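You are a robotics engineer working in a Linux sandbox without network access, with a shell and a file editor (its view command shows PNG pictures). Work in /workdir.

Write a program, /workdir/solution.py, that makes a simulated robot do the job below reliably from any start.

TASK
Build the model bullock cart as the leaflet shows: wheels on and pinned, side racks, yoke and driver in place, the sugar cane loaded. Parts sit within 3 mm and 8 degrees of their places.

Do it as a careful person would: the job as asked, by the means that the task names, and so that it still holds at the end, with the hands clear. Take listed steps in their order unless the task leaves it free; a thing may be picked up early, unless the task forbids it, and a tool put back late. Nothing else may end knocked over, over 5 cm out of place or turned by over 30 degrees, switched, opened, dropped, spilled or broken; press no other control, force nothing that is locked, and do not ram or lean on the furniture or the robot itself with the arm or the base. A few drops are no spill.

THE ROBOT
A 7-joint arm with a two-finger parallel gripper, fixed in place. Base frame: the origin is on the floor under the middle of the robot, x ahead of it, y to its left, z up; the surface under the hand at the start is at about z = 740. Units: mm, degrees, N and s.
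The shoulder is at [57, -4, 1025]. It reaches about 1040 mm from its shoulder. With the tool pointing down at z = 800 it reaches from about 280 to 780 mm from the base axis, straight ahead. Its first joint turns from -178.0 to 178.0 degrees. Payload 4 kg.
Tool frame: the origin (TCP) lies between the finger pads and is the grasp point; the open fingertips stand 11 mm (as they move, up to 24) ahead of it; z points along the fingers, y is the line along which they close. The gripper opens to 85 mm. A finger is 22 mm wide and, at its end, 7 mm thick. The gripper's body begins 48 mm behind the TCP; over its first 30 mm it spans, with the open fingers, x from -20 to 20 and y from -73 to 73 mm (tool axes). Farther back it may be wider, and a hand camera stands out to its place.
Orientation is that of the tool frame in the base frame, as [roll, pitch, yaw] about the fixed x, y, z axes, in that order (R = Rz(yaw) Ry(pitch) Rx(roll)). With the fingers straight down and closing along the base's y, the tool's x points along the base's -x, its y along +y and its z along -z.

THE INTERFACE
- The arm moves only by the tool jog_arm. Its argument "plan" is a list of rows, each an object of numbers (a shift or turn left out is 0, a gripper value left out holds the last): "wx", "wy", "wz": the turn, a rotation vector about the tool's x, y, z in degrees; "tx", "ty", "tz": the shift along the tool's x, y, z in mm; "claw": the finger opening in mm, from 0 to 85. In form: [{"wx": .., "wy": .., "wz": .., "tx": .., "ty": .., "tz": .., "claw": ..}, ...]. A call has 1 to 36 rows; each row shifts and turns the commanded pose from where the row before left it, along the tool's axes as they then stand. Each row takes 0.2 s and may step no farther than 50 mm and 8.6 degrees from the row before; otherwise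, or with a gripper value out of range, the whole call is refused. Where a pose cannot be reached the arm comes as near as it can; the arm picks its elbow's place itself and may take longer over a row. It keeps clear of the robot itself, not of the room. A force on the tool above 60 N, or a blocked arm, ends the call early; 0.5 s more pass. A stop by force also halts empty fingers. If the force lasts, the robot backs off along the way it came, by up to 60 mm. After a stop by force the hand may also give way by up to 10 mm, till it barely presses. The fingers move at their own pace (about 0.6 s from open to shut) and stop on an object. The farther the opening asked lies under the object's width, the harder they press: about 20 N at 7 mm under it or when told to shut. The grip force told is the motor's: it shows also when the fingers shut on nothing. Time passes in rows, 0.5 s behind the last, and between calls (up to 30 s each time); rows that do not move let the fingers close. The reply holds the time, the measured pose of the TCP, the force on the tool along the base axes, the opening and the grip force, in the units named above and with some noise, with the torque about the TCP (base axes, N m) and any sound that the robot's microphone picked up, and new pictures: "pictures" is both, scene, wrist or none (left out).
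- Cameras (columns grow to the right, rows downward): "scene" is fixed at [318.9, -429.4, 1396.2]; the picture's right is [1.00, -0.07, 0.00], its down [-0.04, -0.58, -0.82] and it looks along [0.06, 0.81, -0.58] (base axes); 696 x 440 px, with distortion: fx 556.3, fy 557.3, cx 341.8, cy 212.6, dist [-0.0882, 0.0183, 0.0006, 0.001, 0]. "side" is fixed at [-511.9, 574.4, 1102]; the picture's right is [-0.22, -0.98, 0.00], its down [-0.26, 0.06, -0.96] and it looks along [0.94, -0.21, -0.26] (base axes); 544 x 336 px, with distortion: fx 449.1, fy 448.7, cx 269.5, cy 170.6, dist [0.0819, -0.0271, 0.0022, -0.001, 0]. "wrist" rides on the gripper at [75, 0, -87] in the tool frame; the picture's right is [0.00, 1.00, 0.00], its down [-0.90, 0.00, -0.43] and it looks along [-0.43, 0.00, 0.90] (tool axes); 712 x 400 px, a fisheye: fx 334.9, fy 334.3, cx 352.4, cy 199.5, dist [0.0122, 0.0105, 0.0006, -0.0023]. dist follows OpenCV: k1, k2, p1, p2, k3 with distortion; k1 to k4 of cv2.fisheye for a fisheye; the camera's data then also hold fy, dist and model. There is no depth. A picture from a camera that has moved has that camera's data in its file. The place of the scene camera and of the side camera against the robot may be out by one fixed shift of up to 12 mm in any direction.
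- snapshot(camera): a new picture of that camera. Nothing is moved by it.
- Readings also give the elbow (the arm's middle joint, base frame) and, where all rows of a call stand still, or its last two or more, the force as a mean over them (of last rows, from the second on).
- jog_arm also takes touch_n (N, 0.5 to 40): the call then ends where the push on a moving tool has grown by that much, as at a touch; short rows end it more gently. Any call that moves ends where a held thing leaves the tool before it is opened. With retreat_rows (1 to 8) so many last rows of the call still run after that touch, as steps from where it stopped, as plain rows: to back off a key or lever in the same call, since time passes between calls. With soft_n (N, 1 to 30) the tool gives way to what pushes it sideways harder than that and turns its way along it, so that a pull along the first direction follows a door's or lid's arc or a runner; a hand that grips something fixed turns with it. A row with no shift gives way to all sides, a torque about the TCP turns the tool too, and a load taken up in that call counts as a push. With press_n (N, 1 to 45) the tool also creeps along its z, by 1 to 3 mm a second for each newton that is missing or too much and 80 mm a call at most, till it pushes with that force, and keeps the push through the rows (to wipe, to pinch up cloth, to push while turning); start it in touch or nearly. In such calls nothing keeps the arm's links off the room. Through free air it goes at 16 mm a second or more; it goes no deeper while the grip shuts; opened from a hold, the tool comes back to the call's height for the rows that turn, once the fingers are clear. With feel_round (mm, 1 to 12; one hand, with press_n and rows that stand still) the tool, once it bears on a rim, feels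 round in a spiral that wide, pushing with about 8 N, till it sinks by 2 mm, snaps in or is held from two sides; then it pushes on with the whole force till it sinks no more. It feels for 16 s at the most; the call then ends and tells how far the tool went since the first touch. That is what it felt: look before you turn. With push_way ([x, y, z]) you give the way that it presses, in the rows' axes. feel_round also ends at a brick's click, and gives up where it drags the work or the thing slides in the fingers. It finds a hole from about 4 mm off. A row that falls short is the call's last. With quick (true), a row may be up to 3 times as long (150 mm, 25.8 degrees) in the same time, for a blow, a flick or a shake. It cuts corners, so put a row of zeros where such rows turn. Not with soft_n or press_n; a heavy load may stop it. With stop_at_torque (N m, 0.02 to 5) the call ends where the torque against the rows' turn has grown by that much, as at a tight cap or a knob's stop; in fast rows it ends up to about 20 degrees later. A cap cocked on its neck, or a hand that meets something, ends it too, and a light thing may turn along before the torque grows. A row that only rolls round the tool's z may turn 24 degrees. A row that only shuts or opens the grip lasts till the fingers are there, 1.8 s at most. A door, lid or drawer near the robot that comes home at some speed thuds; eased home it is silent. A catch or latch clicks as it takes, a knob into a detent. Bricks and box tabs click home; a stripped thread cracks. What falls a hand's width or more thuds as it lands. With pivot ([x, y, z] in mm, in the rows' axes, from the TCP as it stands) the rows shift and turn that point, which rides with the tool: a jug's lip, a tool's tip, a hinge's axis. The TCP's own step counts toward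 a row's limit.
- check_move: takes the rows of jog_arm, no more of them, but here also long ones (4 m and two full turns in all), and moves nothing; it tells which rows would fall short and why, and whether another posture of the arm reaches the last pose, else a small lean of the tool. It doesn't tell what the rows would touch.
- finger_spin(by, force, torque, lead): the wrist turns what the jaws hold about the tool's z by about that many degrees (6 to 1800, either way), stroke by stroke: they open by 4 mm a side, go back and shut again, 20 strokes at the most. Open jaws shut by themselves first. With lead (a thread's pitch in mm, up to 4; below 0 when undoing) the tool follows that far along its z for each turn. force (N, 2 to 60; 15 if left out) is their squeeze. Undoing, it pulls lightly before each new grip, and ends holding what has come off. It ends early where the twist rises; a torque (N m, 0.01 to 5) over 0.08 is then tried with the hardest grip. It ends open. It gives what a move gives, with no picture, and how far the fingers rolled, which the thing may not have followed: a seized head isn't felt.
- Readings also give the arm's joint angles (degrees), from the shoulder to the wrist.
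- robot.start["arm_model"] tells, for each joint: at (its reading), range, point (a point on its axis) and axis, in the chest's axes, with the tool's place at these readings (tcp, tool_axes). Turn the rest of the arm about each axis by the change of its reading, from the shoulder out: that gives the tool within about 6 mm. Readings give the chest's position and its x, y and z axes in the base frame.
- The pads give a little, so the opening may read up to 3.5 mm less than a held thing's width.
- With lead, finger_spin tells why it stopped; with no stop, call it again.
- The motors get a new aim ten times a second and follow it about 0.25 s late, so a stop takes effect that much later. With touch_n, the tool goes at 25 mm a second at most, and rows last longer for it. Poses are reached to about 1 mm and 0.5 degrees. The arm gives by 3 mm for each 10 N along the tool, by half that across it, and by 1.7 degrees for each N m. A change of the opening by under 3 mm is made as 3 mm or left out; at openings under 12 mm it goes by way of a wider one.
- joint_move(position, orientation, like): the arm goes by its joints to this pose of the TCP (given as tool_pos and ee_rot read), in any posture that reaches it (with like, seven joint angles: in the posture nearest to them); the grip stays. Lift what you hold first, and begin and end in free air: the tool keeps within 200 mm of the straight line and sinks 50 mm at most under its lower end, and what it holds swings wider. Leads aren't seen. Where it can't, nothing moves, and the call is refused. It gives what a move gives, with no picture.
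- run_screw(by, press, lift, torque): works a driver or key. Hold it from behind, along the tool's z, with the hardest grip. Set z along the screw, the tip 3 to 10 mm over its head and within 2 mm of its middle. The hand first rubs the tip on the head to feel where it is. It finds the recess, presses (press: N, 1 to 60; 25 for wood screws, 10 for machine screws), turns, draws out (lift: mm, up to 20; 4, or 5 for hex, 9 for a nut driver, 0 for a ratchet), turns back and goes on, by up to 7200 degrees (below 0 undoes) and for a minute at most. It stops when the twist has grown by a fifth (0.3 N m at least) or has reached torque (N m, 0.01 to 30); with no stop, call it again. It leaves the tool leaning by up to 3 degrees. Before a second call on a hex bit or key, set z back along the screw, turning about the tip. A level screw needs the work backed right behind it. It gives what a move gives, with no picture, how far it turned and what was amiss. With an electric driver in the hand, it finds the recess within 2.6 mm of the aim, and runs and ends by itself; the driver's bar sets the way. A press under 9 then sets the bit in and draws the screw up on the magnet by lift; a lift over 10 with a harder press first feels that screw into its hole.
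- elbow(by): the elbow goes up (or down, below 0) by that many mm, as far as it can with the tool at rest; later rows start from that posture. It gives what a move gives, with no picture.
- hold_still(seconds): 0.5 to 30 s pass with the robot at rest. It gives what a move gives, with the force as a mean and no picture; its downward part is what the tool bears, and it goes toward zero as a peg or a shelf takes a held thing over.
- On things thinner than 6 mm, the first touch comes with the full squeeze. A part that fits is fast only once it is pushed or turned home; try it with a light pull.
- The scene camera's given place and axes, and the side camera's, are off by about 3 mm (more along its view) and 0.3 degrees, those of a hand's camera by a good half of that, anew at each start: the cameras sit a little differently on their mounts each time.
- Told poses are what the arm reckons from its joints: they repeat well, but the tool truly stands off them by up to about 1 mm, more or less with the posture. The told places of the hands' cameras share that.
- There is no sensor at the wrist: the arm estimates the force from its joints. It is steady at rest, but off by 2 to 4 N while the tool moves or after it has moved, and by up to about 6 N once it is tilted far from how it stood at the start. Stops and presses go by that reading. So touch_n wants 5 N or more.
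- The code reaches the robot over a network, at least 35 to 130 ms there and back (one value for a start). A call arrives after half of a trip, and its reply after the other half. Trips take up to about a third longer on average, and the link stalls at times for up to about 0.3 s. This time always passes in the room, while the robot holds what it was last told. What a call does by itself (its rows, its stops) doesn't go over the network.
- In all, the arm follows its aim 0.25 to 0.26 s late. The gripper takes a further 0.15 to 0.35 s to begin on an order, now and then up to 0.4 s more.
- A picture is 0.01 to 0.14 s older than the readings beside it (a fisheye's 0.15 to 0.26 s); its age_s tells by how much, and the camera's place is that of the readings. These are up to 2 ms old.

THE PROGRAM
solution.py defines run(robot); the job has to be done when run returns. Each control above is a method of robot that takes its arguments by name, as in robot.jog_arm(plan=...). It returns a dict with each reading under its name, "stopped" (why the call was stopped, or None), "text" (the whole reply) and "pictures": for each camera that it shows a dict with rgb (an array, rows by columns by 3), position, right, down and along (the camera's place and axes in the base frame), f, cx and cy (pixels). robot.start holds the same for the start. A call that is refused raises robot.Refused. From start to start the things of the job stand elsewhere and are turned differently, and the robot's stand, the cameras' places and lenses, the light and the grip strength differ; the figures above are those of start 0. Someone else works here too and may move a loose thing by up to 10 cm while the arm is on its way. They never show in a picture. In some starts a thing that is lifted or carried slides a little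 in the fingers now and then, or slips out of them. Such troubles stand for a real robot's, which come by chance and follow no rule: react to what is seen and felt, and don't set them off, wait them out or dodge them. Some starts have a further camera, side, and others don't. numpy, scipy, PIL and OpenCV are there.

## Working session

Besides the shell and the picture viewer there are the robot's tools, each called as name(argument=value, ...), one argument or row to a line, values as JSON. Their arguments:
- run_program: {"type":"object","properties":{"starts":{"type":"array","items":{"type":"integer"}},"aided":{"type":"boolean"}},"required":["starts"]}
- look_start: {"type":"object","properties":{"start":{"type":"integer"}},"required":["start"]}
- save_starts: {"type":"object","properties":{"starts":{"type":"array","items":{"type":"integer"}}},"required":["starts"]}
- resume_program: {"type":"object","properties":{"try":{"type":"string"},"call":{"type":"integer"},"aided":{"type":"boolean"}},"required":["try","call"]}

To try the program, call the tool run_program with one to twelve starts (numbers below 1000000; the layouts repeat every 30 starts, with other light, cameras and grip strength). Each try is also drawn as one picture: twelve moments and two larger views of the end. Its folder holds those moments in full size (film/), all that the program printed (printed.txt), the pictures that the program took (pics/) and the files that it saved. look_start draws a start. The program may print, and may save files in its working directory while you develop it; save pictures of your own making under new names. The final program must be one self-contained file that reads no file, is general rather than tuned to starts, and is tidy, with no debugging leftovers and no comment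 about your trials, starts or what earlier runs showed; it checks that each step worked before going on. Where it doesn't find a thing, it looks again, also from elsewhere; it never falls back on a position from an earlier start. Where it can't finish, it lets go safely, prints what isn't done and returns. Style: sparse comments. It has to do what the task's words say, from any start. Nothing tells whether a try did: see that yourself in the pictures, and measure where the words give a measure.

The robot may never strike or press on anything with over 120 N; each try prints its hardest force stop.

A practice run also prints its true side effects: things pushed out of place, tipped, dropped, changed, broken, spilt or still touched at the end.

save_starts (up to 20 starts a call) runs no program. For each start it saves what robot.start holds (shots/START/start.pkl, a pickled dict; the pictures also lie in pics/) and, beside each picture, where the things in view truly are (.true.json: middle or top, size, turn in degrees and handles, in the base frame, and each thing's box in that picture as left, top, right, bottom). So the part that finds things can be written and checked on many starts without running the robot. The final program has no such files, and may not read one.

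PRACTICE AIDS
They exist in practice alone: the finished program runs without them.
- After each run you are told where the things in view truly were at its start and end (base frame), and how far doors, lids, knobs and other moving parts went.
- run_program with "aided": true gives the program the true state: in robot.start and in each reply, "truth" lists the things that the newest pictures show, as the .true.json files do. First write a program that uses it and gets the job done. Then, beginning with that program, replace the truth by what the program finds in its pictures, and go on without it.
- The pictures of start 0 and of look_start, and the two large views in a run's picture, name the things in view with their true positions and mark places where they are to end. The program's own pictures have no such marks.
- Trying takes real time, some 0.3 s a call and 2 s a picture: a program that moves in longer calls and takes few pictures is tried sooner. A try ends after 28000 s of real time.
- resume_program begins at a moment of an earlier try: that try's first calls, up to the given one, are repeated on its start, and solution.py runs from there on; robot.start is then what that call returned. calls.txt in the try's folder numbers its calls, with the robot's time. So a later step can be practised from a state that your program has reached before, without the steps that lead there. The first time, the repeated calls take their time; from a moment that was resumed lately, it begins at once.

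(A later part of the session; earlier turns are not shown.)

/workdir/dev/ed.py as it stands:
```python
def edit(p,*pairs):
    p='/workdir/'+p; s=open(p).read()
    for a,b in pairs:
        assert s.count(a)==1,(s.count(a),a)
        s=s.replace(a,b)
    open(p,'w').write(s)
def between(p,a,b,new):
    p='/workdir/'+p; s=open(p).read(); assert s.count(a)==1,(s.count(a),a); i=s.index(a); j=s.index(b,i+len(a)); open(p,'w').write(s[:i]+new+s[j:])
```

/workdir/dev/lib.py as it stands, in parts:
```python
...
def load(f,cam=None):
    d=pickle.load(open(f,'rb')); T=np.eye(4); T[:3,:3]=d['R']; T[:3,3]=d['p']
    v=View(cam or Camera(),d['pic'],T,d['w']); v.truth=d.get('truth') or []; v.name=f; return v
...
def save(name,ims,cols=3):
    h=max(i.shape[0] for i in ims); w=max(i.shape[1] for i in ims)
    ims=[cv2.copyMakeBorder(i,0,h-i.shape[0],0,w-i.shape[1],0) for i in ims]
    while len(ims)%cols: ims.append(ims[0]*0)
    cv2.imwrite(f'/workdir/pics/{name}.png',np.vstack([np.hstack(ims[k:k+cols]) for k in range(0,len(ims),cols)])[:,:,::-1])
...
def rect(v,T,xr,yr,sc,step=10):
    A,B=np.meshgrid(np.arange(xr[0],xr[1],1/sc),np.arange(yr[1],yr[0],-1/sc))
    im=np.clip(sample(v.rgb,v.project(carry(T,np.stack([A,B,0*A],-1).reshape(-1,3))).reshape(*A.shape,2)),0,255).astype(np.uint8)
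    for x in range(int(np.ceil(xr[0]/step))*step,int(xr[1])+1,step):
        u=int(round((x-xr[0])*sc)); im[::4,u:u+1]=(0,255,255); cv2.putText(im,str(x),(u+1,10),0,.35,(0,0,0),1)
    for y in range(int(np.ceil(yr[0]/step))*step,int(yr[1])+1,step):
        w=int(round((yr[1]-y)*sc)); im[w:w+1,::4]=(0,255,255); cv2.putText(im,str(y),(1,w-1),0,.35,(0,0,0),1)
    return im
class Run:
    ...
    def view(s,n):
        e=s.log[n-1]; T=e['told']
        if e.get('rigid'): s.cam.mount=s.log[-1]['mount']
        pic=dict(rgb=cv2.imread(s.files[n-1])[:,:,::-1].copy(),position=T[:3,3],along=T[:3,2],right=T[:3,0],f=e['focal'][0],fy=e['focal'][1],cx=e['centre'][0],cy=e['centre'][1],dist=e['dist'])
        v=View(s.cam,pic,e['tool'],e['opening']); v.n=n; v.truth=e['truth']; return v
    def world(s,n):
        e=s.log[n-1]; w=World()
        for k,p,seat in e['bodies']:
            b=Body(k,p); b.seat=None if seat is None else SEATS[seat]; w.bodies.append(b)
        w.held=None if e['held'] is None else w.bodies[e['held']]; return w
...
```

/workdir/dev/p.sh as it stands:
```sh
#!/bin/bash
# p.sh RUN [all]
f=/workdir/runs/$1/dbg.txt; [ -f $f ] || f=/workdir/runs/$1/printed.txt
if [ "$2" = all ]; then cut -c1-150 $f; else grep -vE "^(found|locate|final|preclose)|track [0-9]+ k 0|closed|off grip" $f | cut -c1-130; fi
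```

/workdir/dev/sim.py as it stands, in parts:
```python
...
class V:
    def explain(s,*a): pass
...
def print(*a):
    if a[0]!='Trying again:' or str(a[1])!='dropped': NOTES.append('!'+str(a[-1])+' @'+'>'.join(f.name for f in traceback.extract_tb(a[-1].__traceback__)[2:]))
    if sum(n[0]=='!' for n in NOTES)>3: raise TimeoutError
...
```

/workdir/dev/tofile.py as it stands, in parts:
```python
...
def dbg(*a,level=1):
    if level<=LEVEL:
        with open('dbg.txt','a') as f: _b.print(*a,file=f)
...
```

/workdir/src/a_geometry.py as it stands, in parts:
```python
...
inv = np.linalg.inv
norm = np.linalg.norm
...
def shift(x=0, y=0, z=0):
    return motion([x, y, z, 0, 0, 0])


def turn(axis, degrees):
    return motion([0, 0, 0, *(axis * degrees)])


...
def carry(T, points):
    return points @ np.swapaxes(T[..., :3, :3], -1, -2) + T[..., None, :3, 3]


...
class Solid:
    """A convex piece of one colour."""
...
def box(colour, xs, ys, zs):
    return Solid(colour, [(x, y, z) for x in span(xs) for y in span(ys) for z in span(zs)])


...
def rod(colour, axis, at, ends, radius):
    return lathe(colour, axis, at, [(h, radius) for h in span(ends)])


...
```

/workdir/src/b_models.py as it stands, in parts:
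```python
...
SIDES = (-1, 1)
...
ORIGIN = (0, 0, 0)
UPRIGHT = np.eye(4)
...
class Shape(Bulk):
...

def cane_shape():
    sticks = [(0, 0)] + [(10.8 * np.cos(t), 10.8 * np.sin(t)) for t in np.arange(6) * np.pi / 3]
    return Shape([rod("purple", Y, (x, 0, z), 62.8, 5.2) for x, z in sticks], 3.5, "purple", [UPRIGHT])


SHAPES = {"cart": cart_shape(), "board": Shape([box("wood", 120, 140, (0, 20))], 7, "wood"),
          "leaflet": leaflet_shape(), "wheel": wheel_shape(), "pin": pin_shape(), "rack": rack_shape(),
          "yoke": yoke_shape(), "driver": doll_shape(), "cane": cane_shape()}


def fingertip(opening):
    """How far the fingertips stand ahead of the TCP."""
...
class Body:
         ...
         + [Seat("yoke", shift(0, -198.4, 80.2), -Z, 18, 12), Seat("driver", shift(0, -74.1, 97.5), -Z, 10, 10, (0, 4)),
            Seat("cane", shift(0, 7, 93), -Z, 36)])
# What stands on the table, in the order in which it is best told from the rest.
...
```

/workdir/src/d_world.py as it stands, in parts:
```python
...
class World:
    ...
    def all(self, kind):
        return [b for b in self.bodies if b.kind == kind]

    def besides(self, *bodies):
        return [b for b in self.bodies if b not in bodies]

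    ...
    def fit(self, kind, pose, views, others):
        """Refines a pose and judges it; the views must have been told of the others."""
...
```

```bash
cd /workdir; export OMP_NUM_THREADS=1 OPENBLAS_NUM_THREADS=1
cat > dev/t40.py <<'EOF'
exec(open('/workdir/dev/lib.py').read())
import re,os
C='/tmp/cane_cases.pkl'
if not os.path.exists(C):
    cases=[]
    for d in sorted(glob.glob('/workdir/runs/01[456]*')):
        name=d.split('/')[-1]; f=d+'/dbg.txt'; f=f if glob.glob(f) else d+'/printed.txt'
        L=re.findall(r'(preclose|locate|final) cane ([\d,]+) \[(.*?)\] 0',open(f).read())
        if not L: continue
        r=Run(name)
        for tag,ns,p in L:
            ns=list(map(int,ns.split(','))); 
            if ns[-1]>=len(r.log) and tag!='final': continue
            V=[r.view(n) for n in ns]; w=r.world(min(ns[-1]+1,len(r.log))) 
            if not w.all('cane'): continue
            b=w.all('cane')[0]; p=np.array(list(map(float,p.split())))
            T=[t for t in V[-1].truth if 'cane' in t['name']]
            if not T or norm(b.at-p)>8: continue
            cases.append((name,tag,ns,b.pose,[(o.kind,o.pose) for o in w.besides(b)],T[0]))
    pickle.dump(cases,open(C,'wb'))
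cases=pickle.load(open(C,'rb')); print(len(cases))
def shape(L,cap,r=5.2,d=10.8):
    sticks = [(0, 0)] + [(d * np.cos(t), d * np.sin(t)) for t in np.arange(6) * np.pi / 3]
    S=[rod("purple", Y, (x, 0, z), L, r) for x, z in sticks]
    if cap: S+=[rod(cap, Y, (x, s*L, z), 0.1, r) for x, z in sticks for s in SIDES]
    return Shape(S, 3.5, "purple", [UPRIGHT])
variants={k:eval(k) for k in sys.argv[1:]}
E={k:[] for k in variants}; runs={}
for name,tag,ns,pose,others,t in cases:
    if name not in runs: runs={name:Run(name)}
    r=runs[name]; V=[r.view(n) for n in ns]; O=[Body(k,p) for k,p in others]
    for v in V: v.explain(O)
    T=shift(*t['centre'])@turn(Z,t['yaw']); s=np.sign((inv(T)@V[-1].pose)[1,3]); line=''
    for k,sh in variants.items():
        SHAPES['cane']=sh; f=World().fit('cane',pose,V,O); e=(inv(T)@f.pose)[:3,3]*(1,s,1); E[k].append((tag,*e,f.suit,f.outline)); line+=' | %s %.2f %.2f'%(e,f.suit,f.outline)
    print(name[2:],tag[:3],ns,line)
for k in E:
    for tag in('preclose','locate','final'):
        a=np.array([e[1:] for e in E[k] if e[0]==tag]); print(k,tag,len(a),'mean',np.round(a.mean(0),2).tolist(),'sd',np.round(a.std(0),2).tolist(),'max',abs(a[:,:3]).max(0))
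EOF
time python dev/t40.py "shape(62.8,None)" "shape(62.8,'orange')" "shape(62.8,'any')"
```

```text
87
5_start0 loc [90, 91]  | [-0.5 -0.9  0.5] 0.81 0.78 | [-0.5  1.   0.8] 0.80 0.74 | [-0.5  1.6  1. ] 0.76 0.81
5_start0 pre [90, 91, 92]  | [-0.4 -0.7  0.3] 0.78 0.74 | [-0.4 -0.3  0.3] 0.77 0.66 | [-0.4  1.5  0.8] 0.76 0.80
5_start0 loc [97, 98]  | [-0.3  0.4 -0.1] 0.78 0.78 | [-0.3  1.6  0.2] 0.79 0.73 | [-0.3  0.5 -0.1] 0.76 0.81
5_start0 fin [99, 100]  | [-0.5  1.5 -0.9] 0.78 0.79 | [-0.5  1.9 -0.9] 0.79 0.76 | [-0.5  1.8 -1. ] 0.77 0.81
5_start127 loc [109, 110]  | [-1.1 -0.5  0.8] 0.80 0.73 | [-1.1 -0.5  0.8] 0.85 0.73 | [-1.1 -0.5  0.8] 0.82 0.73
5_start127 loc [111, 112]  | [-0.5 -0.6  1.1] 0.82 0.82 | [-0.5  0.6  1. ] 0.80 0.74 | [-0.5  0.8  1.2] 0.75 0.81
5_start127 pre [111, 112, 113]  | [-0.4 -0.7  0.3] 0.78 0.76 | [-0.4  0.2  0.8] 0.77 0.68 | [-0.4  0.7  0.7] 0.74 0.80
5_start127 loc [118, 119]  | [-0.   0.2 -2. ] 0.80 0.71 | [-0.   1.5 -1.3] 0.83 0.74 | [-0.1  0.1 -2. ] 0.76 0.73
5_start127 loc [123, 124]  | [-0.1 -0.6 -0.5] 0.74 0.74 | [-0.1 -0.6 -0.6] 0.77 0.72 | [-0.1 -0.6 -0.5] 0.80 0.74
5_start127 loc [128, 129]  | [-1.2 -1.1  2.1] 0.76 0.75 | [-1.2 -1.1  2.1] 0.76 0.73 | [-1.2 -1.1  2.1] 0.78 0.75
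5_start127 loc [130, 131]  | [-0.1 -2.1 -0.7] 0.74 0.83 | [-0.1  0.  -0.5] 0.75 0.78 | [-0.1 -0.1 -0.5] 0.77 0.82
5_start127 pre [130, 131, 132]  | [-0.1 -1.8 -0.7] 0.76 0.79 | [-0.1 -1.1 -0.6] 0.76 0.65 | [-0.1 -0.2 -0.3] 0.70 0.82
5_start127 loc [137, 138]  | [ 0.3 -0.7  0.6] 0.81 0.78 | [0.2 1.1 0.8] 0.81 0.72 | [0.2 1.3 0.9] 0.75 0.76
5_start127 pre [137, 138, 139]  | [ 0.4 -1.  -0. ] 0.79 0.75 | [ 0.5 -0.6 -0.2] 0.78 0.67 | [0.4 0.9 0.2] 0.74 0.77
5_start127 loc [144, 145]  | [ 0.1  0.5 -0.1] 0.79 0.81 | [ 0.1  0.4 -0. ] 0.78 0.76 | [0.1 0.7 0. ] 0.73 0.82
5_start127 fin [146, 147]  | [-0.1 -0.3 -1.1] 0.80 0.75 | [-0.1  2.  -1. ] 0.82 0.69 | [-0.1 -0.5 -1.1] 0.76 0.74
5_start140 loc [103, 104]  | [ 1.  -1.7 -0.5] 0.69 0.68 | [ 1.1 -0.5 -0.2] 0.74 0.64 | [ 1.1 -0.2  0. ] 0.73 0.74
5_start140 pre [103, 104, 105]  | [ 0.9 -1.1  0.1] 0.67 0.64 | [0.9 0.1 0.5] 0.72 0.55 | [ 0.9 -0.1  0.4] 0.73 0.70
5_start140 loc [110, 111]  | [-0.3  1.   0.1] 0.77 0.78 | [-0.3  1.5  0.2] 0.71 0.74 | [-0.3  0.8  0. ] 0.76 0.82
5_start140 fin [112, 113]  | [-0.6 -1.5 -0.3] 0.74 0.78 | [-0.6 -0.1 -0.4] 0.75 0.77 | [-0.6 -1.4 -0.4] 0.75 0.78
6_start121 loc [106, 107]  | [ 0.3 -2.1 -1. ] 0.71 0.68 | [ 0.2 -0.6 -0.8] 0.76 0.62 | [ 0.2 -1.2 -0.6] 0.75 0.72
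6_start121 pre [106, 107, 108]  | [ 0.1 -1.5 -0.3] 0.67 0.68 | [0.  0.5 0.1] 0.69 0.61 | [ 0.1 -0.2  0.1] 0.73 0.73
6_start121 loc [113, 114]  | [-0.3  0.3  1.2] 0.73 0.81 | [-0.3  1.3  1.1] 0.74 0.75 | [-0.3  1.6  1.1] 0.75 0.83
6_start121 fin [115, 116]  | [-0.4 -1.  -1. ] 0.78 0.81 | [-0.5 -0.  -0.7] 0.80 0.71 | [-0.4 -1.  -1. ] 0.80 0.81
6_start124 loc [114, 115]  | [ 1.7 -0.7 -0.5] 0.81 0.85 | [ 1.7  0.5 -0.2] 0.81 0.77 | [ 1.7 -0.2 -0.3] 0.78 0.86
6_start124 pre [114, 115, 116]  | [ 1.8 -0.9 -0.6] 0.78 0.80 | [ 1.8  0.1 -0.2] 0.79 0.74 | [ 1.8 -0.3 -0.5] 0.77 0.84
6_start124 loc [121, 122]  | [ 1.  -0.3 -0.5] 0.77 0.74 | [ 1.   0.3 -0.3] 0.79 0.71 | [ 1.  -0.  -0.5] 0.74 0.76
6_start124 fin [123, 124]  | [ 0.9 -0.8 -0.3] 0.81 0.71 | [ 0.9  2.5 -0.1] 0.81 0.66 | [ 0.9 -0.4 -0.3] 0.78 0.71
6_start126 loc [153, 154]  | [0.  1.1 0.7] 0.82 0.78 | [0.  1.1 0.7] 0.86 0.78 | [0.  1.1 0.7] 0.81 0.78
6_start126 loc [155, 156]  | [ 0.3  1.  -0.2] 0.82 0.80 | [ 0.3  1.  -0.2] 0.85 0.80 | [ 0.3  1.  -0.2] 0.82 0.80
6_start126 loc [157, 158]  | [-0.   0.9  1.5] 0.85 0.85 | [-0.   0.9  1.5] 0.82 0.85 | [-0.   0.9  1.5] 0.78 0.85
6_start126 pre [157, 158, 159]  | [0.1 1.1 1.4] 0.77 0.84 | [0.1 1.1 1.4] 0.75 0.84 | [0.1 1.1 1.4] 0.78 0.84
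6_start126 loc [164, 165]  | [-0.2 -0.7  1.2] 0.77 0.81 | [-0.3  1.5  1.4] 0.76 0.77 | [-0.2  1.1  1.3] 0.81 0.82
6_start126 pre [164, 165, 166]  | [-0.3 -0.7  0.9] 0.79 0.79 | [-0.3 -0.2  0.7] 0.79 0.67 | [-0.3  0.9  1. ] 0.76 0.81
6_start126 loc [171, 172]  | [-0.1  0.9  1.1] 0.77 0.84 | [-0.1  1.1  1.1] 0.77 0.77 | [-0.1  1.   1.1] 0.74 0.85
6_start126 fin [173, 174]  | [-0.3 -0.1  0.2] 0.77 0.71 | [-0.3  1.5  0.3] 0.78 0.71 | [-0.3  1.5  0.1] 0.77 0.76
6_start128 loc [140, 141]  | [ 0.6 -1.8 -1.2] 0.73 0.73 | [ 0.6 -1.5 -1.4] 0.75 0.66 | [ 0.6 -0.6 -1. ] 0.73 0.74
6_start128 pre [140, 141, 142]  | [ 0.4 -1.4 -0.7] 0.70 0.67 | [ 0.4 -0.6 -0.6] 0.75 0.60 | [ 0.4 -0.4 -0.4] 0.73 0.74
6_start128 loc [152, 153]  | [-0.1 -1.2 -4.3] 0.76 0.73 | [-0.   0.8 -3.2] 0.73 0.73 | [-0.1 -3.8 -5.3] 0.73 0.79
6_start128 loc [154, 155]  | [ 0.1 -3.1 -4.9] 0.75 0.73 | [ 0.1 -0.8 -4.5] 0.72 0.69 | [ 0.1 -6.  -5.4] 0.73 0.79
6_start128 loc [159, 160]  | [-0.3  0.3  0.7] 0.75 0.77 | [-0.3  0.4  0.7] 0.69 0.72 | [-0.3  1.   0.8] 0.73 0.83
6_start128 loc [166, 167]  | [0.  0.4 0.3] 0.72 0.79 | [0.  0.4 0.4] 0.69 0.74 | [0.  0.4 0.4] 0.73 0.82
6_start128 loc [168, 169]  | [ 0.1 -0.2 -0.3] 0.74 0.79 | [ 0.1 -0.4 -0.6] 0.71 0.75 | [0.2 1.7 0.8] 0.70 0.83
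6_start128 loc [175, 176]  | [-0.4 -0.3 -1.3] 0.76 0.81 | [-0.4 -0.4 -1.3] 0.72 0.75 | [-0.4 -0.8 -1.5] 0.72 0.83
6_start128 loc [177, 178]  | [-0.2  1.5 -0.8] 0.75 0.81 | [-0.1  1.5 -0.4] 0.75 0.77 | [-0.2  1.5 -0.7] 0.72 0.83
6_start128 loc [184, 185]  | [-0.3  0.3 -0.3] 0.76 0.79 | [-0.3  0.3 -0.3] 0.72 0.73 | [-0.3  0.3 -0.4] 0.73 0.82
6_start128 loc [186, 187]  | [-0.   0.1 -1. ] 0.81 0.80 | [-0.   0.1 -1. ] 0.82 0.81 | [-0.   0.1 -1. ] 0.81 0.80
6_start128 loc [193, 194]  | [-0.   0.1 -1.1] 0.75 0.77 | [-0.   0.  -1.1] 0.71 0.72 | [-0.  -0.3 -1.2] 0.73 0.79
6_start128 loc [195, 196]  | [-0.1  1.5  0.1] 0.81 0.84 | [-0.1  1.5  0.1] 0.83 0.84 | [-0.1  1.5  0.1] 0.79 0.84
6_start129 loc [92, 93]  | [ 0.6 -1.8 -1.5] 0.75 0.73 | [ 0.6 -1.3 -1.5] 0.77 0.67 | [ 0.6 -1.2 -1.5] 0.73 0.77
6_start129 pre [92, 93, 94]  | [ 0.6 -1.4 -1. ] 0.72 0.70 | [ 0.5 -0.9 -0.9] 0.76 0.62 | [ 0.5 -1.  -0.9] 0.72 0.74
6_start129 loc [99, 100]  | [-0.7  0.8  0.1] 0.75 0.82 | [-0.7  1.1  0.2] 0.78 0.75 | [-0.7  0.5  0.1] 0.73 0.82
6_start129 fin [101, 102]  | [-0.4  1.4 -1.2] 0.79 0.72 | [-0.4  1.4 -1.2] 0.81 0.70 | [-0.4  1.5 -1.2] 0.76 0.72
6_start131 loc [90, 91]  | [ 1.  -3.8 -3. ] 0.76 0.66 | [ 1.  -2.5 -3.1] 0.78 0.63 | [ 1.  -2.9 -2.8] 0.75 0.73
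6_start131 pre [90, 91, 92]  | [ 0.7 -2.6 -1.8] 0.70 0.64 | [ 0.6 -1.7 -1.3] 0.75 0.56 | [ 0.7 -2.9 -1.8] 0.73 0.69
6_start131 loc [97, 98]  | [ 0.3  0.6 -1.2] 0.78 0.81 | [ 0.3  1.5 -1. ] 0.73 0.77 | [ 0.3  0.7 -1.1] 0.78 0.80
6_start131 fin [99, 100]  | [ 0.4 -1.1 -0.2] 0.76 0.71 | [0.4 1.9 0. ] 0.80 0.73 | [ 0.4 -0.2 -0.1] 0.77 0.73
6_start132 loc [99, 100]  | [ 1.6 -0.5 -1.4] 0.81 0.79 | [ 1.6  0.9 -1.1] 0.82 0.76 | [ 1.6  0.2 -1.1] 0.78 0.81
6_start132 pre [99, 100, 101]  | [ 1.6 -0.4 -1.2] 0.78 0.75 | [ 1.5  0.8 -0.4] 0.79 0.71 | [ 1.5  0.3 -0.8] 0.78 0.81
6_start132 loc [106, 107]  | [ 1.   1.3 -0.1] 0.77 0.80 | [1.  1.7 0.1] 0.81 0.75 | [1.  1.6 0.1] 0.75 0.80
6_start132 fin [108, 109]  | [ 1.2 -2.3 -2.3] 0.78 0.73 | [ 1.1  1.9 -2.7] 0.79 0.68 | [ 1.3 -2.3 -2.4] 0.76 0.72
6_start132 loc [110, 111]  | [3.5 1.5 2.6] 0.78 0.67 | [3.5 1.5 2.6] 0.78 0.67 | [3.5 1.5 2.6] 0.74 0.67
6_start133 loc [90, 91]  | [0.1 0.  1.2] 0.79 0.79 | [0.1 0.  1.2] 0.86 0.79 | [0.1 0.  1.2] 0.82 0.79
6_start133 loc [92, 93]  | [0.2 0.4 1. ] 0.82 0.81 | [0.2 0.4 1. ] 0.81 0.80 | [0.2 0.4 1. ] 0.79 0.81
6_start133 loc [94, 95]  | [0.3 0.1 1.1] 0.80 0.80 | [0.3 0.1 1.1] 0.83 0.80 | [0.3 0.1 1.1] 0.82 0.80
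6_start133 pre [94, 95, 96]  | [0.4 0.3 0.8] 0.79 0.76 | [0.4 0.3 0.8] 0.80 0.76 | [0.4 0.3 0.8] 0.82 0.76
6_start133 loc [102, 103]  | [0.6 0.4 0.4] 0.77 0.77 | [0.6 0.4 0.4] 0.80 0.77 | [0.6 0.4 0.4] 0.79 0.77
6_start133 loc [104, 105]  | [0.5 0.6 0.6] 0.77 0.77 | [0.5 0.6 0.6] 0.80 0.77 | [0.5 0.6 0.6] 0.79 0.77
6_start133 loc [106, 107]  | [0.3 0.3 0.3] 0.81 0.66 | [0.3 1.7 0.5] 0.79 0.67 | [0.3 0.1 0.1] 0.79 0.68
6_start133 pre [106, 107, 108]  | [0.1 0.2 0.9] 0.75 0.68 | [0.1 1.1 1.1] 0.75 0.67 | [0.1 0.8 1.1] 0.77 0.73
6_start133 loc [115, 116]  | [ 0.4 -2.   0.7] 0.78 0.76 | [ 0.4 -0.8  0.8] 0.79 0.72 | [0.4 0.6 1.2] 0.79 0.81
6_start133 pre [115, 116, 117]  | [ 0.3 -1.3  0.5] 0.72 0.77 | [ 0.3 -1.2  0.7] 0.75 0.68 | [0.4 0.1 0.9] 0.78 0.80
6_start133 loc [122, 123]  | [-0.3 -2.1  0.4] 0.79 0.78 | [-0.3 -0.8  0.6] 0.77 0.71 | [-0.3 -0.5  0.5] 0.76 0.78
6_start133 fin [124, 125]  | [-0.6 -0.6  0.2] 0.72 0.74 | [-0.6  2.6  0.4] 0.79 0.70 | [-0.6 -0.3  0.2] 0.79 0.74
6_start134 loc [109, 110]  | [ 1.1 -2.7  0.2] 0.67 0.65 | [ 1.1 -1.6  0.5] 0.73 0.64 | [ 1.1 -0.7  0.8] 0.71 0.73
6_start134 pre [109, 110, 111]  | [ 1.  -1.5  0.9] 0.62 0.68 | [ 1.  -1.3  0.9] 0.71 0.62 | [ 1.  -0.4  1.2] 0.68 0.77
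6_start134 loc [116, 117]  | [-0.4  2.1  0.6] 0.79 0.77 | [-0.4  1.9  0.7] 0.74 0.72 | [-0.4  1.2  0.5] 0.77 0.84
6_start134 loc [121, 122]  | [0.8 0.1 2.8] 0.77 0.80 | [0.8 0.1 2.8] 0.76 0.81 | [0.8 0.1 2.8] 0.80 0.80
6_start134 fin [123, 124]  | [-0.5 -0.6 -0.7] 0.76 0.69 | [-0.3 -0.  -0.5] 0.81 0.71 | [-0.5 -0.4 -0.7] 0.77 0.68
6_start135 loc [105, 106]  | [ 0.2 -1.  -0.1] 0.75 0.76 | [ 0.3 -0.7 -0. ] 0.78 0.71 | [0.2 0.7 0.3] 0.72 0.79
6_start135 pre [105, 106, 107]  | [ 0.2 -0.7  0.1] 0.73 0.75 | [ 0.2 -0.6  0.1] 0.76 0.66 | [0.2 0.5 0.4] 0.72 0.79
6_start135 loc [112, 113]  | [-0.1  0.4  0.3] 0.76 0.73 | [-0.1  0.3  0.2] 0.77 0.74 | [-0.1  0.2  0.2] 0.73 0.76
6_start135 fin [114, 115]  | [-0.   0.1  0. ] 0.79 0.79 | [-0.1  1.2  0.1] 0.78 0.71 | [-0.   0.2  0. ] 0.77 0.79
6_start138 loc [88, 89]  | [-0.2 -2.4 -2.3] 0.74 0.76 | [-0.2 -2.2 -2.3] 0.78 0.70 | [-0.2 -1.7 -2.4] 0.74 0.79
6_start138 pre [88, 89, 90]  | [-0.3 -2.2 -1.8] 0.73 0.71 | [-0.3 -1.8 -1.5] 0.77 0.59 | [-0.3 -1.8 -1.7] 0.74 0.76
6_start138 loc [95, 96]  | [-0.6 -0.  -0.3] 0.79 0.84 | [-0.6  0.4 -0.1] 0.80 0.77 | [-0.6  0.1 -0.2] 0.76 0.83
6_start138 fin [97, 98]  | [-0.4 -0.3 -1.7] 0.80 0.78 | [-0.5  2.7 -1.4] 0.79 0.76 | [-0.5  0.  -1.5] 0.76 0.80
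shape(62.8,None) preclose 19 mean [0.37, -0.96, -0.09, 0.74, 0.73] sd [0.59, 0.86, 0.9, 0.05, 0.06] max [1.8 2.6 1.8]
shape(62.8,None) locate 55 mean [0.18, -0.29, -0.12, 0.77, 0.77] sd [0.73, 1.26, 1.41, 0.03, 0.05] max [3.5 3.8 4.9]
shape(62.8,None) final 13 mean [-0.1, -0.42, -0.73, 0.77, 0.75] sd [0.57, 1.02, 0.72, 0.02, 0.04] max [1.2 2.3 2.3]
shape(62.8,'orange') preclose 19 mean [0.36, -0.32, 0.1, 0.76, 0.66] sd [0.59, 0.86, 0.79, 0.03, 0.07] max [1.8 1.8 1.5]
shape(62.8,'orange') locate 55 mean [0.18, 0.31, -0.01, 0.78, 0.74] sd [0.73, 1.03, 1.33, 0.04, 0.05] max [3.5 2.5 4.5]
shape(62.8,'orange') final 13 mean [-0.1, 1.5, -0.63, 0.79, 0.71] sd [0.54, 0.94, 0.81, 0.02, 0.03] max [1.1 2.7 2.7]
shape(62.8,'any') preclose 19 mean [0.37, -0.0, 0.14, 0.75, 0.77] sd [0.6, 1.02, 0.94, 0.03, 0.04] max [1.8 2.9 1.8]
shape(62.8,'any') locate 55 mean [0.17, 0.11, -0.05, 0.76, 0.79] sd [0.73, 1.34, 1.51, 0.03, 0.04] max [3.5 6.  5.4]
shape(62.8,'any') final 13 mean [-0.09, -0.12, -0.72, 0.77, 0.75] sd [0.57, 1.13, 0.72, 0.01, 0.04] max [1.3 2.3 2.4]
real	2m11.903s
user	2m11.651s
sys	0m0.180s
```

```bash
cd /workdir; export OMP_NUM_THREADS=1 OPENBLAS_NUM_THREADS=1
cat > dev/t41.py <<'EOF'
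exec(open('/workdir/dev/lib.py').read())
cases=pickle.load(open('/tmp/cane_cases.pkl','rb'))
ims=[]
for name,tag,ns,pose,others,t in cases:
    if tag=='locate' and t['centre'][2]>830 and len(ims)<8 and name[:3]=='016':
        r=Run(name); v=r.view(ns[-1]); T=shift(*t['centre'])@turn(Z,t['yaw'])
        print(name,ns,t['size'],(inv(T)@v.pose)[:3,3])
        ims.append(rect(v,T@shift(z=15),(-22,22),(-72,72),4.4,10))
save('m',ims,len(ims))
EOF
python dev/t41.py
```

```text
016_start121 [113, 114] [34.0, 128.0, 30.0] [  6.6 -77.8 166. ]
016_start124 [121, 122] [34.0, 128.0, 30.0] [  1.2  72.8 167.1]
016_start126 [171, 172] [34.0, 128.0, 30.0] [ -9.7  70.8 164.5]
016_start129 [99, 100] [34.0, 128.0, 30.0] [ -5.5  71.8 165.6]
016_start131 [97, 98] [34.0, 128.0, 30.0] [  3.8 -74.4 169.7]
016_start132 [106, 107] [34.0, 128.0, 30.0] [  3.2  74.  164.2]
016_start132 [110, 111] [34.0, 128.0, 30.0] [ 74.7  -1.2 163.1]
016_start133 [122, 123] [34.0, 128.0, 30.0] [  3.3 -73.8 165.8]
```

View /workdir/pics/m.png

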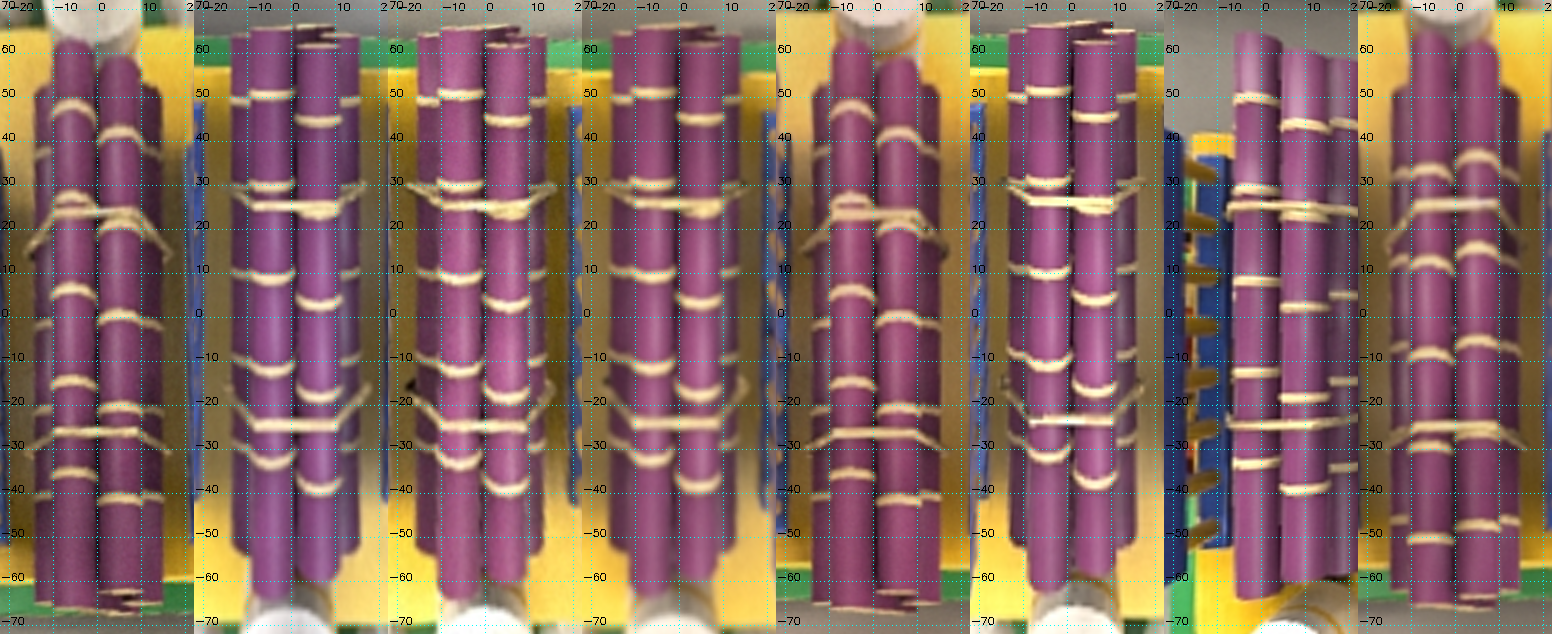

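```bash
cd /workdir; export OMP_NUM_THREADS=1 OPENBLAS_NUM_THREADS=1
python - <<'EOF'
import sys; sys.path.insert(0,'dev')
from ed import *
between('dev/t40.py','def shape(','variants=','''def shape(L,cap,tie=None,r=5.2,d=10.8,tr=1.0,th=14.3):
    sticks = [(0, 0)] + [(d * np.cos(t), d * np.sin(t)) for t in np.arange(6) * np.pi / 3]
    S=[rod("purple", Y, (x, 0, z), L, r) for x, z in sticks]
    if cap: S+=[rod(cap, Y, (x, s*L, z), 0.1, r) for x, z in sticks for s in SIDES]
    if tie: S+=[Solid(tie,carry(turn(Y,a),box(tie,8.4,(25*s-tr,25*s+tr),(th-.3,th+.7)).corners)) for a in range(0,360,60) for s in SIDES]
    return Shape(S, 3.5, "purple", [UPRIGHT])
''')
edit('dev/t40.py',("    print(name[2:],tag[:3],ns,line)","    if max(abs(E[k][-1][2]) for k in E)>1.8: print(name[2:],tag[:3],ns,line)"))
EOF
(python dev/t40.py "shape(62.5,'any','orange')" "shape(62.5,'orange','orange')" > /tmp/a.txt &  python dev/t40.py "shape(62.5,'any','orange',r=5,d=10.8)" "shape(62.5,'any','orange',r=5,d=11.2,tr=.8)" > /tmp/b.txt; wait); cat /tmp/a.txt /tmp/b.txt
```

```text
87
6_start128 loc [154, 155]  | [ 0.2 -2.9 -3.3] 0.71 0.71 | [ 0.2 -2.  -2.3] 0.72 0.63
6_start131 loc [90, 91]  | [ 0.9 -2.6 -2.4] 0.72 0.71 | [ 0.9 -2.6 -2.5] 0.79 0.67
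6_start134 fin [123, 124]  | [-0.5 -2.  -0.5] 0.77 0.62 | [-0.5 -1.9 -0.3] 0.75 0.60
shape(62.5,'any','orange') preclose 19 mean [0.34, 0.11, 0.74, 0.75, 0.74] sd [0.59, 0.63, 0.81, 0.04, 0.04] max [1.7 1.3 2.1]
shape(62.5,'any','orange') locate 55 mean [0.16, -0.01, 0.36, 0.76, 0.76] sd [0.68, 0.86, 1.23, 0.04, 0.04] max [2.8 2.9 4.4]
shape(62.5,'any','orange') final 13 mean [-0.12, -0.73, -0.41, 0.75, 0.71] sd [0.55, 0.68, 0.74, 0.03, 0.05] max [1.1 2.  2.2]
shape(62.5,'orange','orange') preclose 19 mean [0.34, 0.08, 0.77, 0.78, 0.65] sd [0.58, 0.72, 0.81, 0.04, 0.06] max [1.7 1.4 2.1]
shape(62.5,'orange','orange') locate 55 mean [0.17, 0.17, 0.53, 0.79, 0.72] sd [0.67, 0.86, 1.14, 0.04, 0.05] max [2.8 2.6 3.3]
shape(62.5,'orange','orange') final 13 mean [-0.11, -0.66, -0.37, 0.78, 0.66] sd [0.55, 0.66, 0.72, 0.02, 0.05] max [1.1 1.9 2.1]
87
6_start128 loc [154, 155]  | [ 0.2 -2.5 -2.7] 0.72 0.60 | [ 0.1 -3.2 -3.7] 0.72 0.72
6_start131 loc [90, 91]  | [ 0.9 -2.3 -2.2] 0.79 0.68 | [ 0.9 -2.6 -2.4] 0.77 0.75
6_start134 fin [123, 124]  | [-0.5 -2.  -0.4] 0.76 0.58 | [-0.4 -2.  -0.3] 0.76 0.68
shape(62.5,'any','orange',r=5,d=10.8) preclose 19 mean [0.33, 0.37, 1.16, 0.76, 0.72] sd [0.59, 0.61, 0.71, 0.04, 0.04] max [1.7 1.3 2.5]
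shape(62.5,'any','orange',r=5,d=10.8) locate 55 mean [0.17, 0.1, 0.63, 0.79, 0.74] sd [0.72, 0.86, 1.25, 0.04, 0.05] max [3.1 2.5 3.9]
shape(62.5,'any','orange',r=5,d=10.8) final 13 mean [-0.06, -0.72, -0.38, 0.79, 0.67] sd [0.52, 0.69, 0.75, 0.02, 0.05] max [1.  2.  2.4]
shape(62.5,'any','orange',r=5,d=11.2,tr=.8) preclose 19 mean [0.35, -0.19, 0.35, 0.76, 0.74] sd [0.59, 0.6, 0.74, 0.04, 0.03] max [1.8 1.5 1.5]
shape(62.5,'any','orange',r=5,d=11.2,tr=.8) locate 55 mean [0.16, -0.17, 0.06, 0.78, 0.77] sd [0.66, 0.84, 1.21, 0.03, 0.03] max [2.6 3.2 4.7]
shape(62.5,'any','orange',r=5,d=11.2,tr=.8) final 13 mean [-0.12, -0.8, -0.64, 0.76, 0.73] sd [0.52, 0.65, 0.65, 0.02, 0.04] max [1.  2.  2.3]
```

```bash
cd /workdir; export OMP_NUM_THREADS=1 OPENBLAS_NUM_THREADS=1
python - <<'EOF'
import sys; sys.path.insert(0,'dev')
from ed import *
between('src/b_models.py','def cane_shape():','SHAPES = ','''def cane_shape():
    """Seven sticks with pale cut ends, tied in two places."""
    sixths = [turn(Y, a) for a in range(0, 360, 60)]
    solids = [rod(colour, Y, at, length, radius) for at in [ORIGIN] + [11.2 * t[:3, 0] for t in sixths]
              for colour, length, radius in (("purple", 62.5, 5), ("any", 62.7, 4.9))]
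    solids += [Solid("orange", carry(t @ shift(y=25 * s), box("any", 8.4, 0.8, (14, 15)).corners))
               for t in sixths for s in SIDES]
    return Shape(solids, 3.5, "purple", [UPRIGHT])


''')
edit('src/b_models.py',('shift(0, 7, 93)','shift(0, 7.5, 93)'))
EOF
python dev/t40.py "SHAPES['cane']"; dev/p.sh 016_start128 | awk '/PICK cane/{f=1} f' | head -120
```

```text
87
6_start128 loc [154, 155]  | [ 0.1 -3.2 -3.7] 0.70 0.72
6_start131 loc [90, 91]  | [ 0.9 -2.6 -2.5] 0.78 0.75
6_start134 fin [123, 124]  | [-0.5 -2.  -0.4] 0.74 0.66
SHAPES['cane'] preclose 19 mean [0.35, -0.2, 0.35, 0.75, 0.74] sd [0.59, 0.6, 0.75, 0.04, 0.03] max [1.7 1.5 1.5]
SHAPES['cane'] locate 55 mean [0.16, -0.17, 0.05, 0.78, 0.77] sd [0.66, 0.84, 1.22, 0.04, 0.03] max [2.6 3.2 4.8]
SHAPES['cane'] final 13 mean [-0.12, -0.8, -0.65, 0.77, 0.72] sd [0.52, 0.66, 0.65, 0.02, 0.04] max [1.  2.  2.3]
PICK cane call 466 t 1427 grip 5 open 49 slope 1 roll -136 cost 14
  seeming 143 0.57 [ 0.3  0.7 -0.3 -0.1  0.4 -0.7]
  track 145 k 1 1.17/1.15 [ 0.2 -0.5  3.2  0.   3.1  0.4] err [-0.9 -2.7  2.1] tilt 0/6
  SLID
Trying again: the way for the cane isn't free
ASIDE cane [ 0.   0.   1.   0.   0.  34.6]
Trying again: the cane slipped out of the fingers
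Trying again: the cane can't be set aside
ASIDE cane [ 0.   0.   1.   0.   0.  34.6]
lost cane
Trying again: the cane isn't where it was
ASIDE cane [ 0.   0.   1.   0.   0.  34.6]
lost cane
Trying again: the cane isn't where it was
ASIDE cane [ 0.   0.   1.   0.   0.  34.6]
lost cane
Trying again: the cane isn't where it was
ASIDE cane [ 0.   0.   1.   0.   0.  34.6]
lost cane
Trying again: the cane isn't where it was
ASIDE cane [ 0.   0.   1.   0.   0.  34.6]
lost cane
Trying again: the cane isn't where it was
Not done (the cane isn't where it was); still to fit: cane
```

```bash
cd /workdir; dev/p.sh 016_start137 all | head -80; cat runs/016_start137/calls.txt | head -60 | cut -c1-200
```

```text
found cart 1,2,3,4,5 [560.  428.9 740.4] 1.17 0.93 0.91 0.88 err [-0.7  1.6  0.4] tilt 0/0
found board 1,2,3,4,5 [309.9 581.7 741.3] 1.73 0.83 0.83 0.96 err [-2.1  0.7 -8.7] tilt 0/0
found board 1,2,3,4,5 [715.4 146.7 739.4] 2.12 0.84 0.83 0.90 err [ 403.4 -434.3  -10.6] tilt 0/0
found leaflet 1,2,3,4,5 [699.5 516.8 739.3] 1.24 0.79 0.71 0.54 
found cane 1,2,3,4,5 [799.4 139.6 778.9] 0.34 0.75 0.71 0.80 err [ 2.4  3.6 -1.1] tilt 1/0
found rack 1,2,3,4,5 [743.8 205.1 772.1] 0.28 0.89 0.87 1.00 err [-0.2  2.1 -0.9] tilt 1/0
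found rack 1,2,3,4,5 [703.7 250.  772.5] 0.25 0.88 0.87 0.99 err [-0.3  2.  -0.5] tilt 1/0
found wheel 1,2,3,4,5 [311.5 646.7 788.1] 0.32 0.74 0.65 0.92 err [-1.5  0.7  0.1] tilt 90/1
found wheel 1,2,3,4,5 [157.5 462.8 783.1] 0.26 0.79 0.61 0.88 err [-1.5  0.8  1.1] tilt 91/79
found yoke 1,2,3,4,5 [635.9 123.  775.2] 0.77 0.84 0.62 0.90 err [-1.1  2.   1.2] tilt 4/0
found driver 1,2,3,4,5 [521.9 126.1 768.8] 0.60 0.77 0.58 0.90 err [-1.1  2.1 -1.2] tilt 1/0
found pin 1,2,3,4,5 [231.8 548.8 762.9] 0.29 0.99 0.85 0.98 err [-2.2 -0.2  2.9] tilt 0/0
found pin 1,2,3,4,5 [556.6 562.4 753.9] 0.61 0.72 0.71 0.86 err [-2.4  0.4 -0.1] tilt 0/0
locate wheel 6,7 [157.5 462.8 782.7] 0.29 0.86 0.70 0.94 err [-1.5  0.8  0.7] tilt 90/79
PICK wheel call 16 t 174 grip 0 open 28 slope 0 roll 75 cost 4
preclose wheel 6,7,8 [157.3 463.2 783.3] 0.40 0.86 0.74 0.96 err [-1.7  1.2  1.3] tilt 90/79
  closed 12.1
  off grip [ 0.1 -0.1 -0.6  0.   0.   0.2]
  seeming 9 0.96 [-0.9 -0.1  0.7  0.2 -0.1  0. ]
  track 10 k 0 2.19/2.19 [ 0. -0.  0.  0.  0.  0.] err [-1.9  0.8  1.2] tilt 90/79
  track 11 k 0 1.90/1.90 [-0.  -0.1  0.   0.1 -0.   0.1] err [0.8 0.8 1.4] tilt 90/79
locate cart 11 [561.8 428.3 739.8] 0.28 0.65 0.62 0.93 err [ 1.1  1.  -0.4] tilt 0/0
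  track 12 k 0 2.00/2.00 [-0.  0.  0.  0. -0. -0.] err [0.9 1.6 2. ] tilt 90/79
locate cart 11,12 [561.7 428.6 740.2] 0.51 0.71 0.68 0.89 err [ 1.   1.1 -0.2] tilt 0/0
PUT wheel call 28 drop 0 open 24 slope 0 roll -2 cost 13
  touch-down 1.1 True
locate cart 13 [561.6 428.1 740. ] 0.23 0.69 0.64 0.92 err [ 0.8  0.8 -0.3] tilt 0/0
  push 7.0 gained 7.2 [-0.  -0.4 -0.2]
locate cart 14 [561.8 427.9 739.9] 0.20 0.69 0.65 0.96 err [ 1.1  0.5 -0.4] tilt 0/0
  push 37.7 gained 37.5 [ 0.1 -0.3 -0.1]
locate wheel 15,16 [523.9 466.2 794.5] 0.25 0.69 0.58 0.96 err [-0.1  1.2 -0.5] tilt 90/78
locate cart 15,16 [561.8 428.2 739.6] 0.65 0.70 0.68 0.92 err [ 1.   0.8 -0.8] tilt 0/0
  seated? wheel [ 0.6 -0.5 -1.3] 0.1
locate wheel 17,18 [313.4 647.1 787. ] 0.28 0.76 0.69 0.98 err [ 0.4  1.1 -1. ] tilt 90/1
PICK wheel call 50 t 275 grip 0 open 28 slope 15 roll -25 cost 6
preclose wheel 17,18,19 [313.3 646.9 787.6] 0.39 0.77 0.70 0.95 err [ 0.3  0.9 -0.4] tilt 90/1
  closed 12.1
  off grip [ 0.5 -0.2 -1.2  0.1 -0.  -0.1]
  seeming 20 0.97 [-0.8 -0.2 -0.3  0.4 -0.1 -0.2]
  track 21 k 0 2.06/2.06 [ 0.1 -0.   0.   0.   0.1  0. ] err [ 0.4  0.6 -0.3] tilt 90/1
Trying again: the wheel slipped out of the fingers
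found wheel 22,23,24 [715.6 962.2 781. ] 0.27 0.88 0.71 0.82 err [-1.4  1.2 -1. ] tilt 90/56
Trying again: there is no room to look from
Trying again: there is no room to look from
Trying again: there is no room to look from
Trying again: there is no room to look from
Trying again: there is no room to look from
Not done (there is no room to look from); still to fit: wheel, pin, pin, rack, rack, yoke, driver, cane
1 1.0 s jog_arm
2 14.0 s joint_move
3 15.4 s jog_arm
4 16.4 s jog_arm
5 18.2 s jog_arm
6 19.2 s jog_arm
7 21.0 s jog_arm
8 22.0 s jog_arm
9 23.8 s jog_arm
10 24.8 s jog_arm
11 26.6 s jog_arm
12 27.6 s jog_arm
13 57.2 s jog_arm
14 58.2 s jog_arm
15 59.4 s jog_arm
16 60.4 s jog_arm
17 63.6 s jog_arm
18 64.6 s jog_arm
19 67.2 s jog_arm
20 68.2 s jog_arm
21 70.2 s jog_arm
22 71.2 s jog_arm
23 73.4 s jog_arm
24 74.4 s jog_arm
25 79.2 s jog_arm
26 80.2 s jog_arm
27 82.0 s jog_arm
28 83.0 s jog_arm
29 84.6 s jog_arm
30 88.5 s jog_arm
31 89.9 s jog_arm
32 90.7 s jog_arm
33 91.5 s jog_arm
34 92.3 s jog_arm
35 93.2 s jog_arm
36 95.0 s jog_arm
37 96.0 s jog_arm
38 100.7 s jog_arm
39 101.7 s jog_arm
40 103.4 s jog_arm
41 105.2 s jog_arm
42 106.8 s jog_arm
43 107.9 s jog_arm
44 108.9 s jog_arm
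45 110.1 s jog_arm
46 111.1 s jog_arm
47 115.2 s jog_arm
48 116.2 s jog_arm
49 117.4 s jog_arm
50 118.4 s jog_arm
51 121.4 s jog_arm
52 122.4 s jog_arm
53 125.1 s jog_arm
54 125.9 s jog_arm
55 126.7 s jog_arm
56 127.5 s jog_arm
57 128.3 s jog_arm
58 129.3 s jog_arm
59 131.3 s jog_arm
60 132.3 s jog_arm
```

```bash
cd /workdir; for d in runs/01[1-6]*; do f=$d/dbg.txt; [ -f $f ] || f=$d/printed.txt; grep -A3 -E "slipped" $f | grep -E "slipped|found" | cut -c1-110 | sed "s|^|$(basename $d) |"; done
```

```text
012_start0 Trying again: the wheel slipped out of the fingers
012_start0 found wheel 31,32,33 [ 48.8 452.8 760.3] 0.85 0.87 0.82 0.93 err [-1.2 -0.2  1.3] tilt 17/73
012_start0 Trying again: the pin slipped out of the fingers
012_start0 found pin 116,117,118 [ 65.5 576.6 762.6] 0.45 0.90 0.66 0.88 err [ 4.5 -0.4 -3.4] tilt 0/90
012_start0 Trying again: the pin slipped out of the fingers
012_start0 found pin 148,149,150 [312.1 413.6 759.2] 0.75 0.86 0.85 0.96 err [-0.9  0.6  1.2] tilt 90/90
015_start127 Trying again: the rack slipped out of the fingers
015_start127 found rack 71,72,73 [601.4 353.6 773. ] 0.64 0.85 0.85 0.92 err [-0.6 -0.4 -0. ] tilt 1/0
016_start126 Trying again: the pin slipped out of the fingers
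016_start126 found pin 38,39,40 [304.2 580.3 766.1] 0.75 0.76 0.46 0.80 err [-1.8  0.3  0.1] tilt 90/90
016_start126 Trying again: the pin slipped out of the fingers
016_start126 found pin 57,58,59 [273.  555.5 761.7] 0.45 0.82 0.52 0.75 err [ 5.  -1.5 -4.3] tilt 0/90
016_start126 Trying again: the driver slipped out of the fingers
016_start126 found driver 131,132,133 [596.3 348.5 752.6] 0.71 0.92 0.84 0.92 err [-0.7  1.5  0.6] tilt 91/90
016_start128 Trying again: the wheel slipped out of the fingers
016_start128 found wheel 22,23,24 [375.4 511.2 787.4] 0.82 0.92 0.68 0.95 err [ 0.4 -0.8 -0.6] tilt 48/72
016_start128 Trying again: the wheel slipped out of the fingers
016_start128 found wheel 51,52,53 [216.3 666.4 770.6] 0.84 0.76 0.72 0.84 err [ 0.3 -0.6 -1.4] tilt 1/90
016_start128 Trying again: the cane slipped out of the fingers
016_start128 found cane 149,150,151 [ 93.3 833.1 758.7] 0.27 0.80 0.76 0.70 err [ 0.3 -2.9  3.7] tilt 0/120
016_start133 Trying again: the cane slipped out of the fingers
016_start133 found cane 99,100,101 [581.5 326.9 755.7] 0.40 0.78 0.75 0.73 err [-1.5 -0.1  0.7] tilt 0/120
016_start134 Trying again: the driver slipped out of the fingers
016_start134 found driver 89,90,91 [256.7 550.9 788.2] 0.38 0.76 0.75 0.89 err [-0.3  1.9 -1.8] tilt 1/0
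016_start137 Trying again: the wheel slipped out of the fingers
016_start137 found wheel 22,23,24 [715.6 962.2 781. ] 0.27 0.88 0.71 0.82 err [-1.4  1.2 -1. ] tilt 90/56
```

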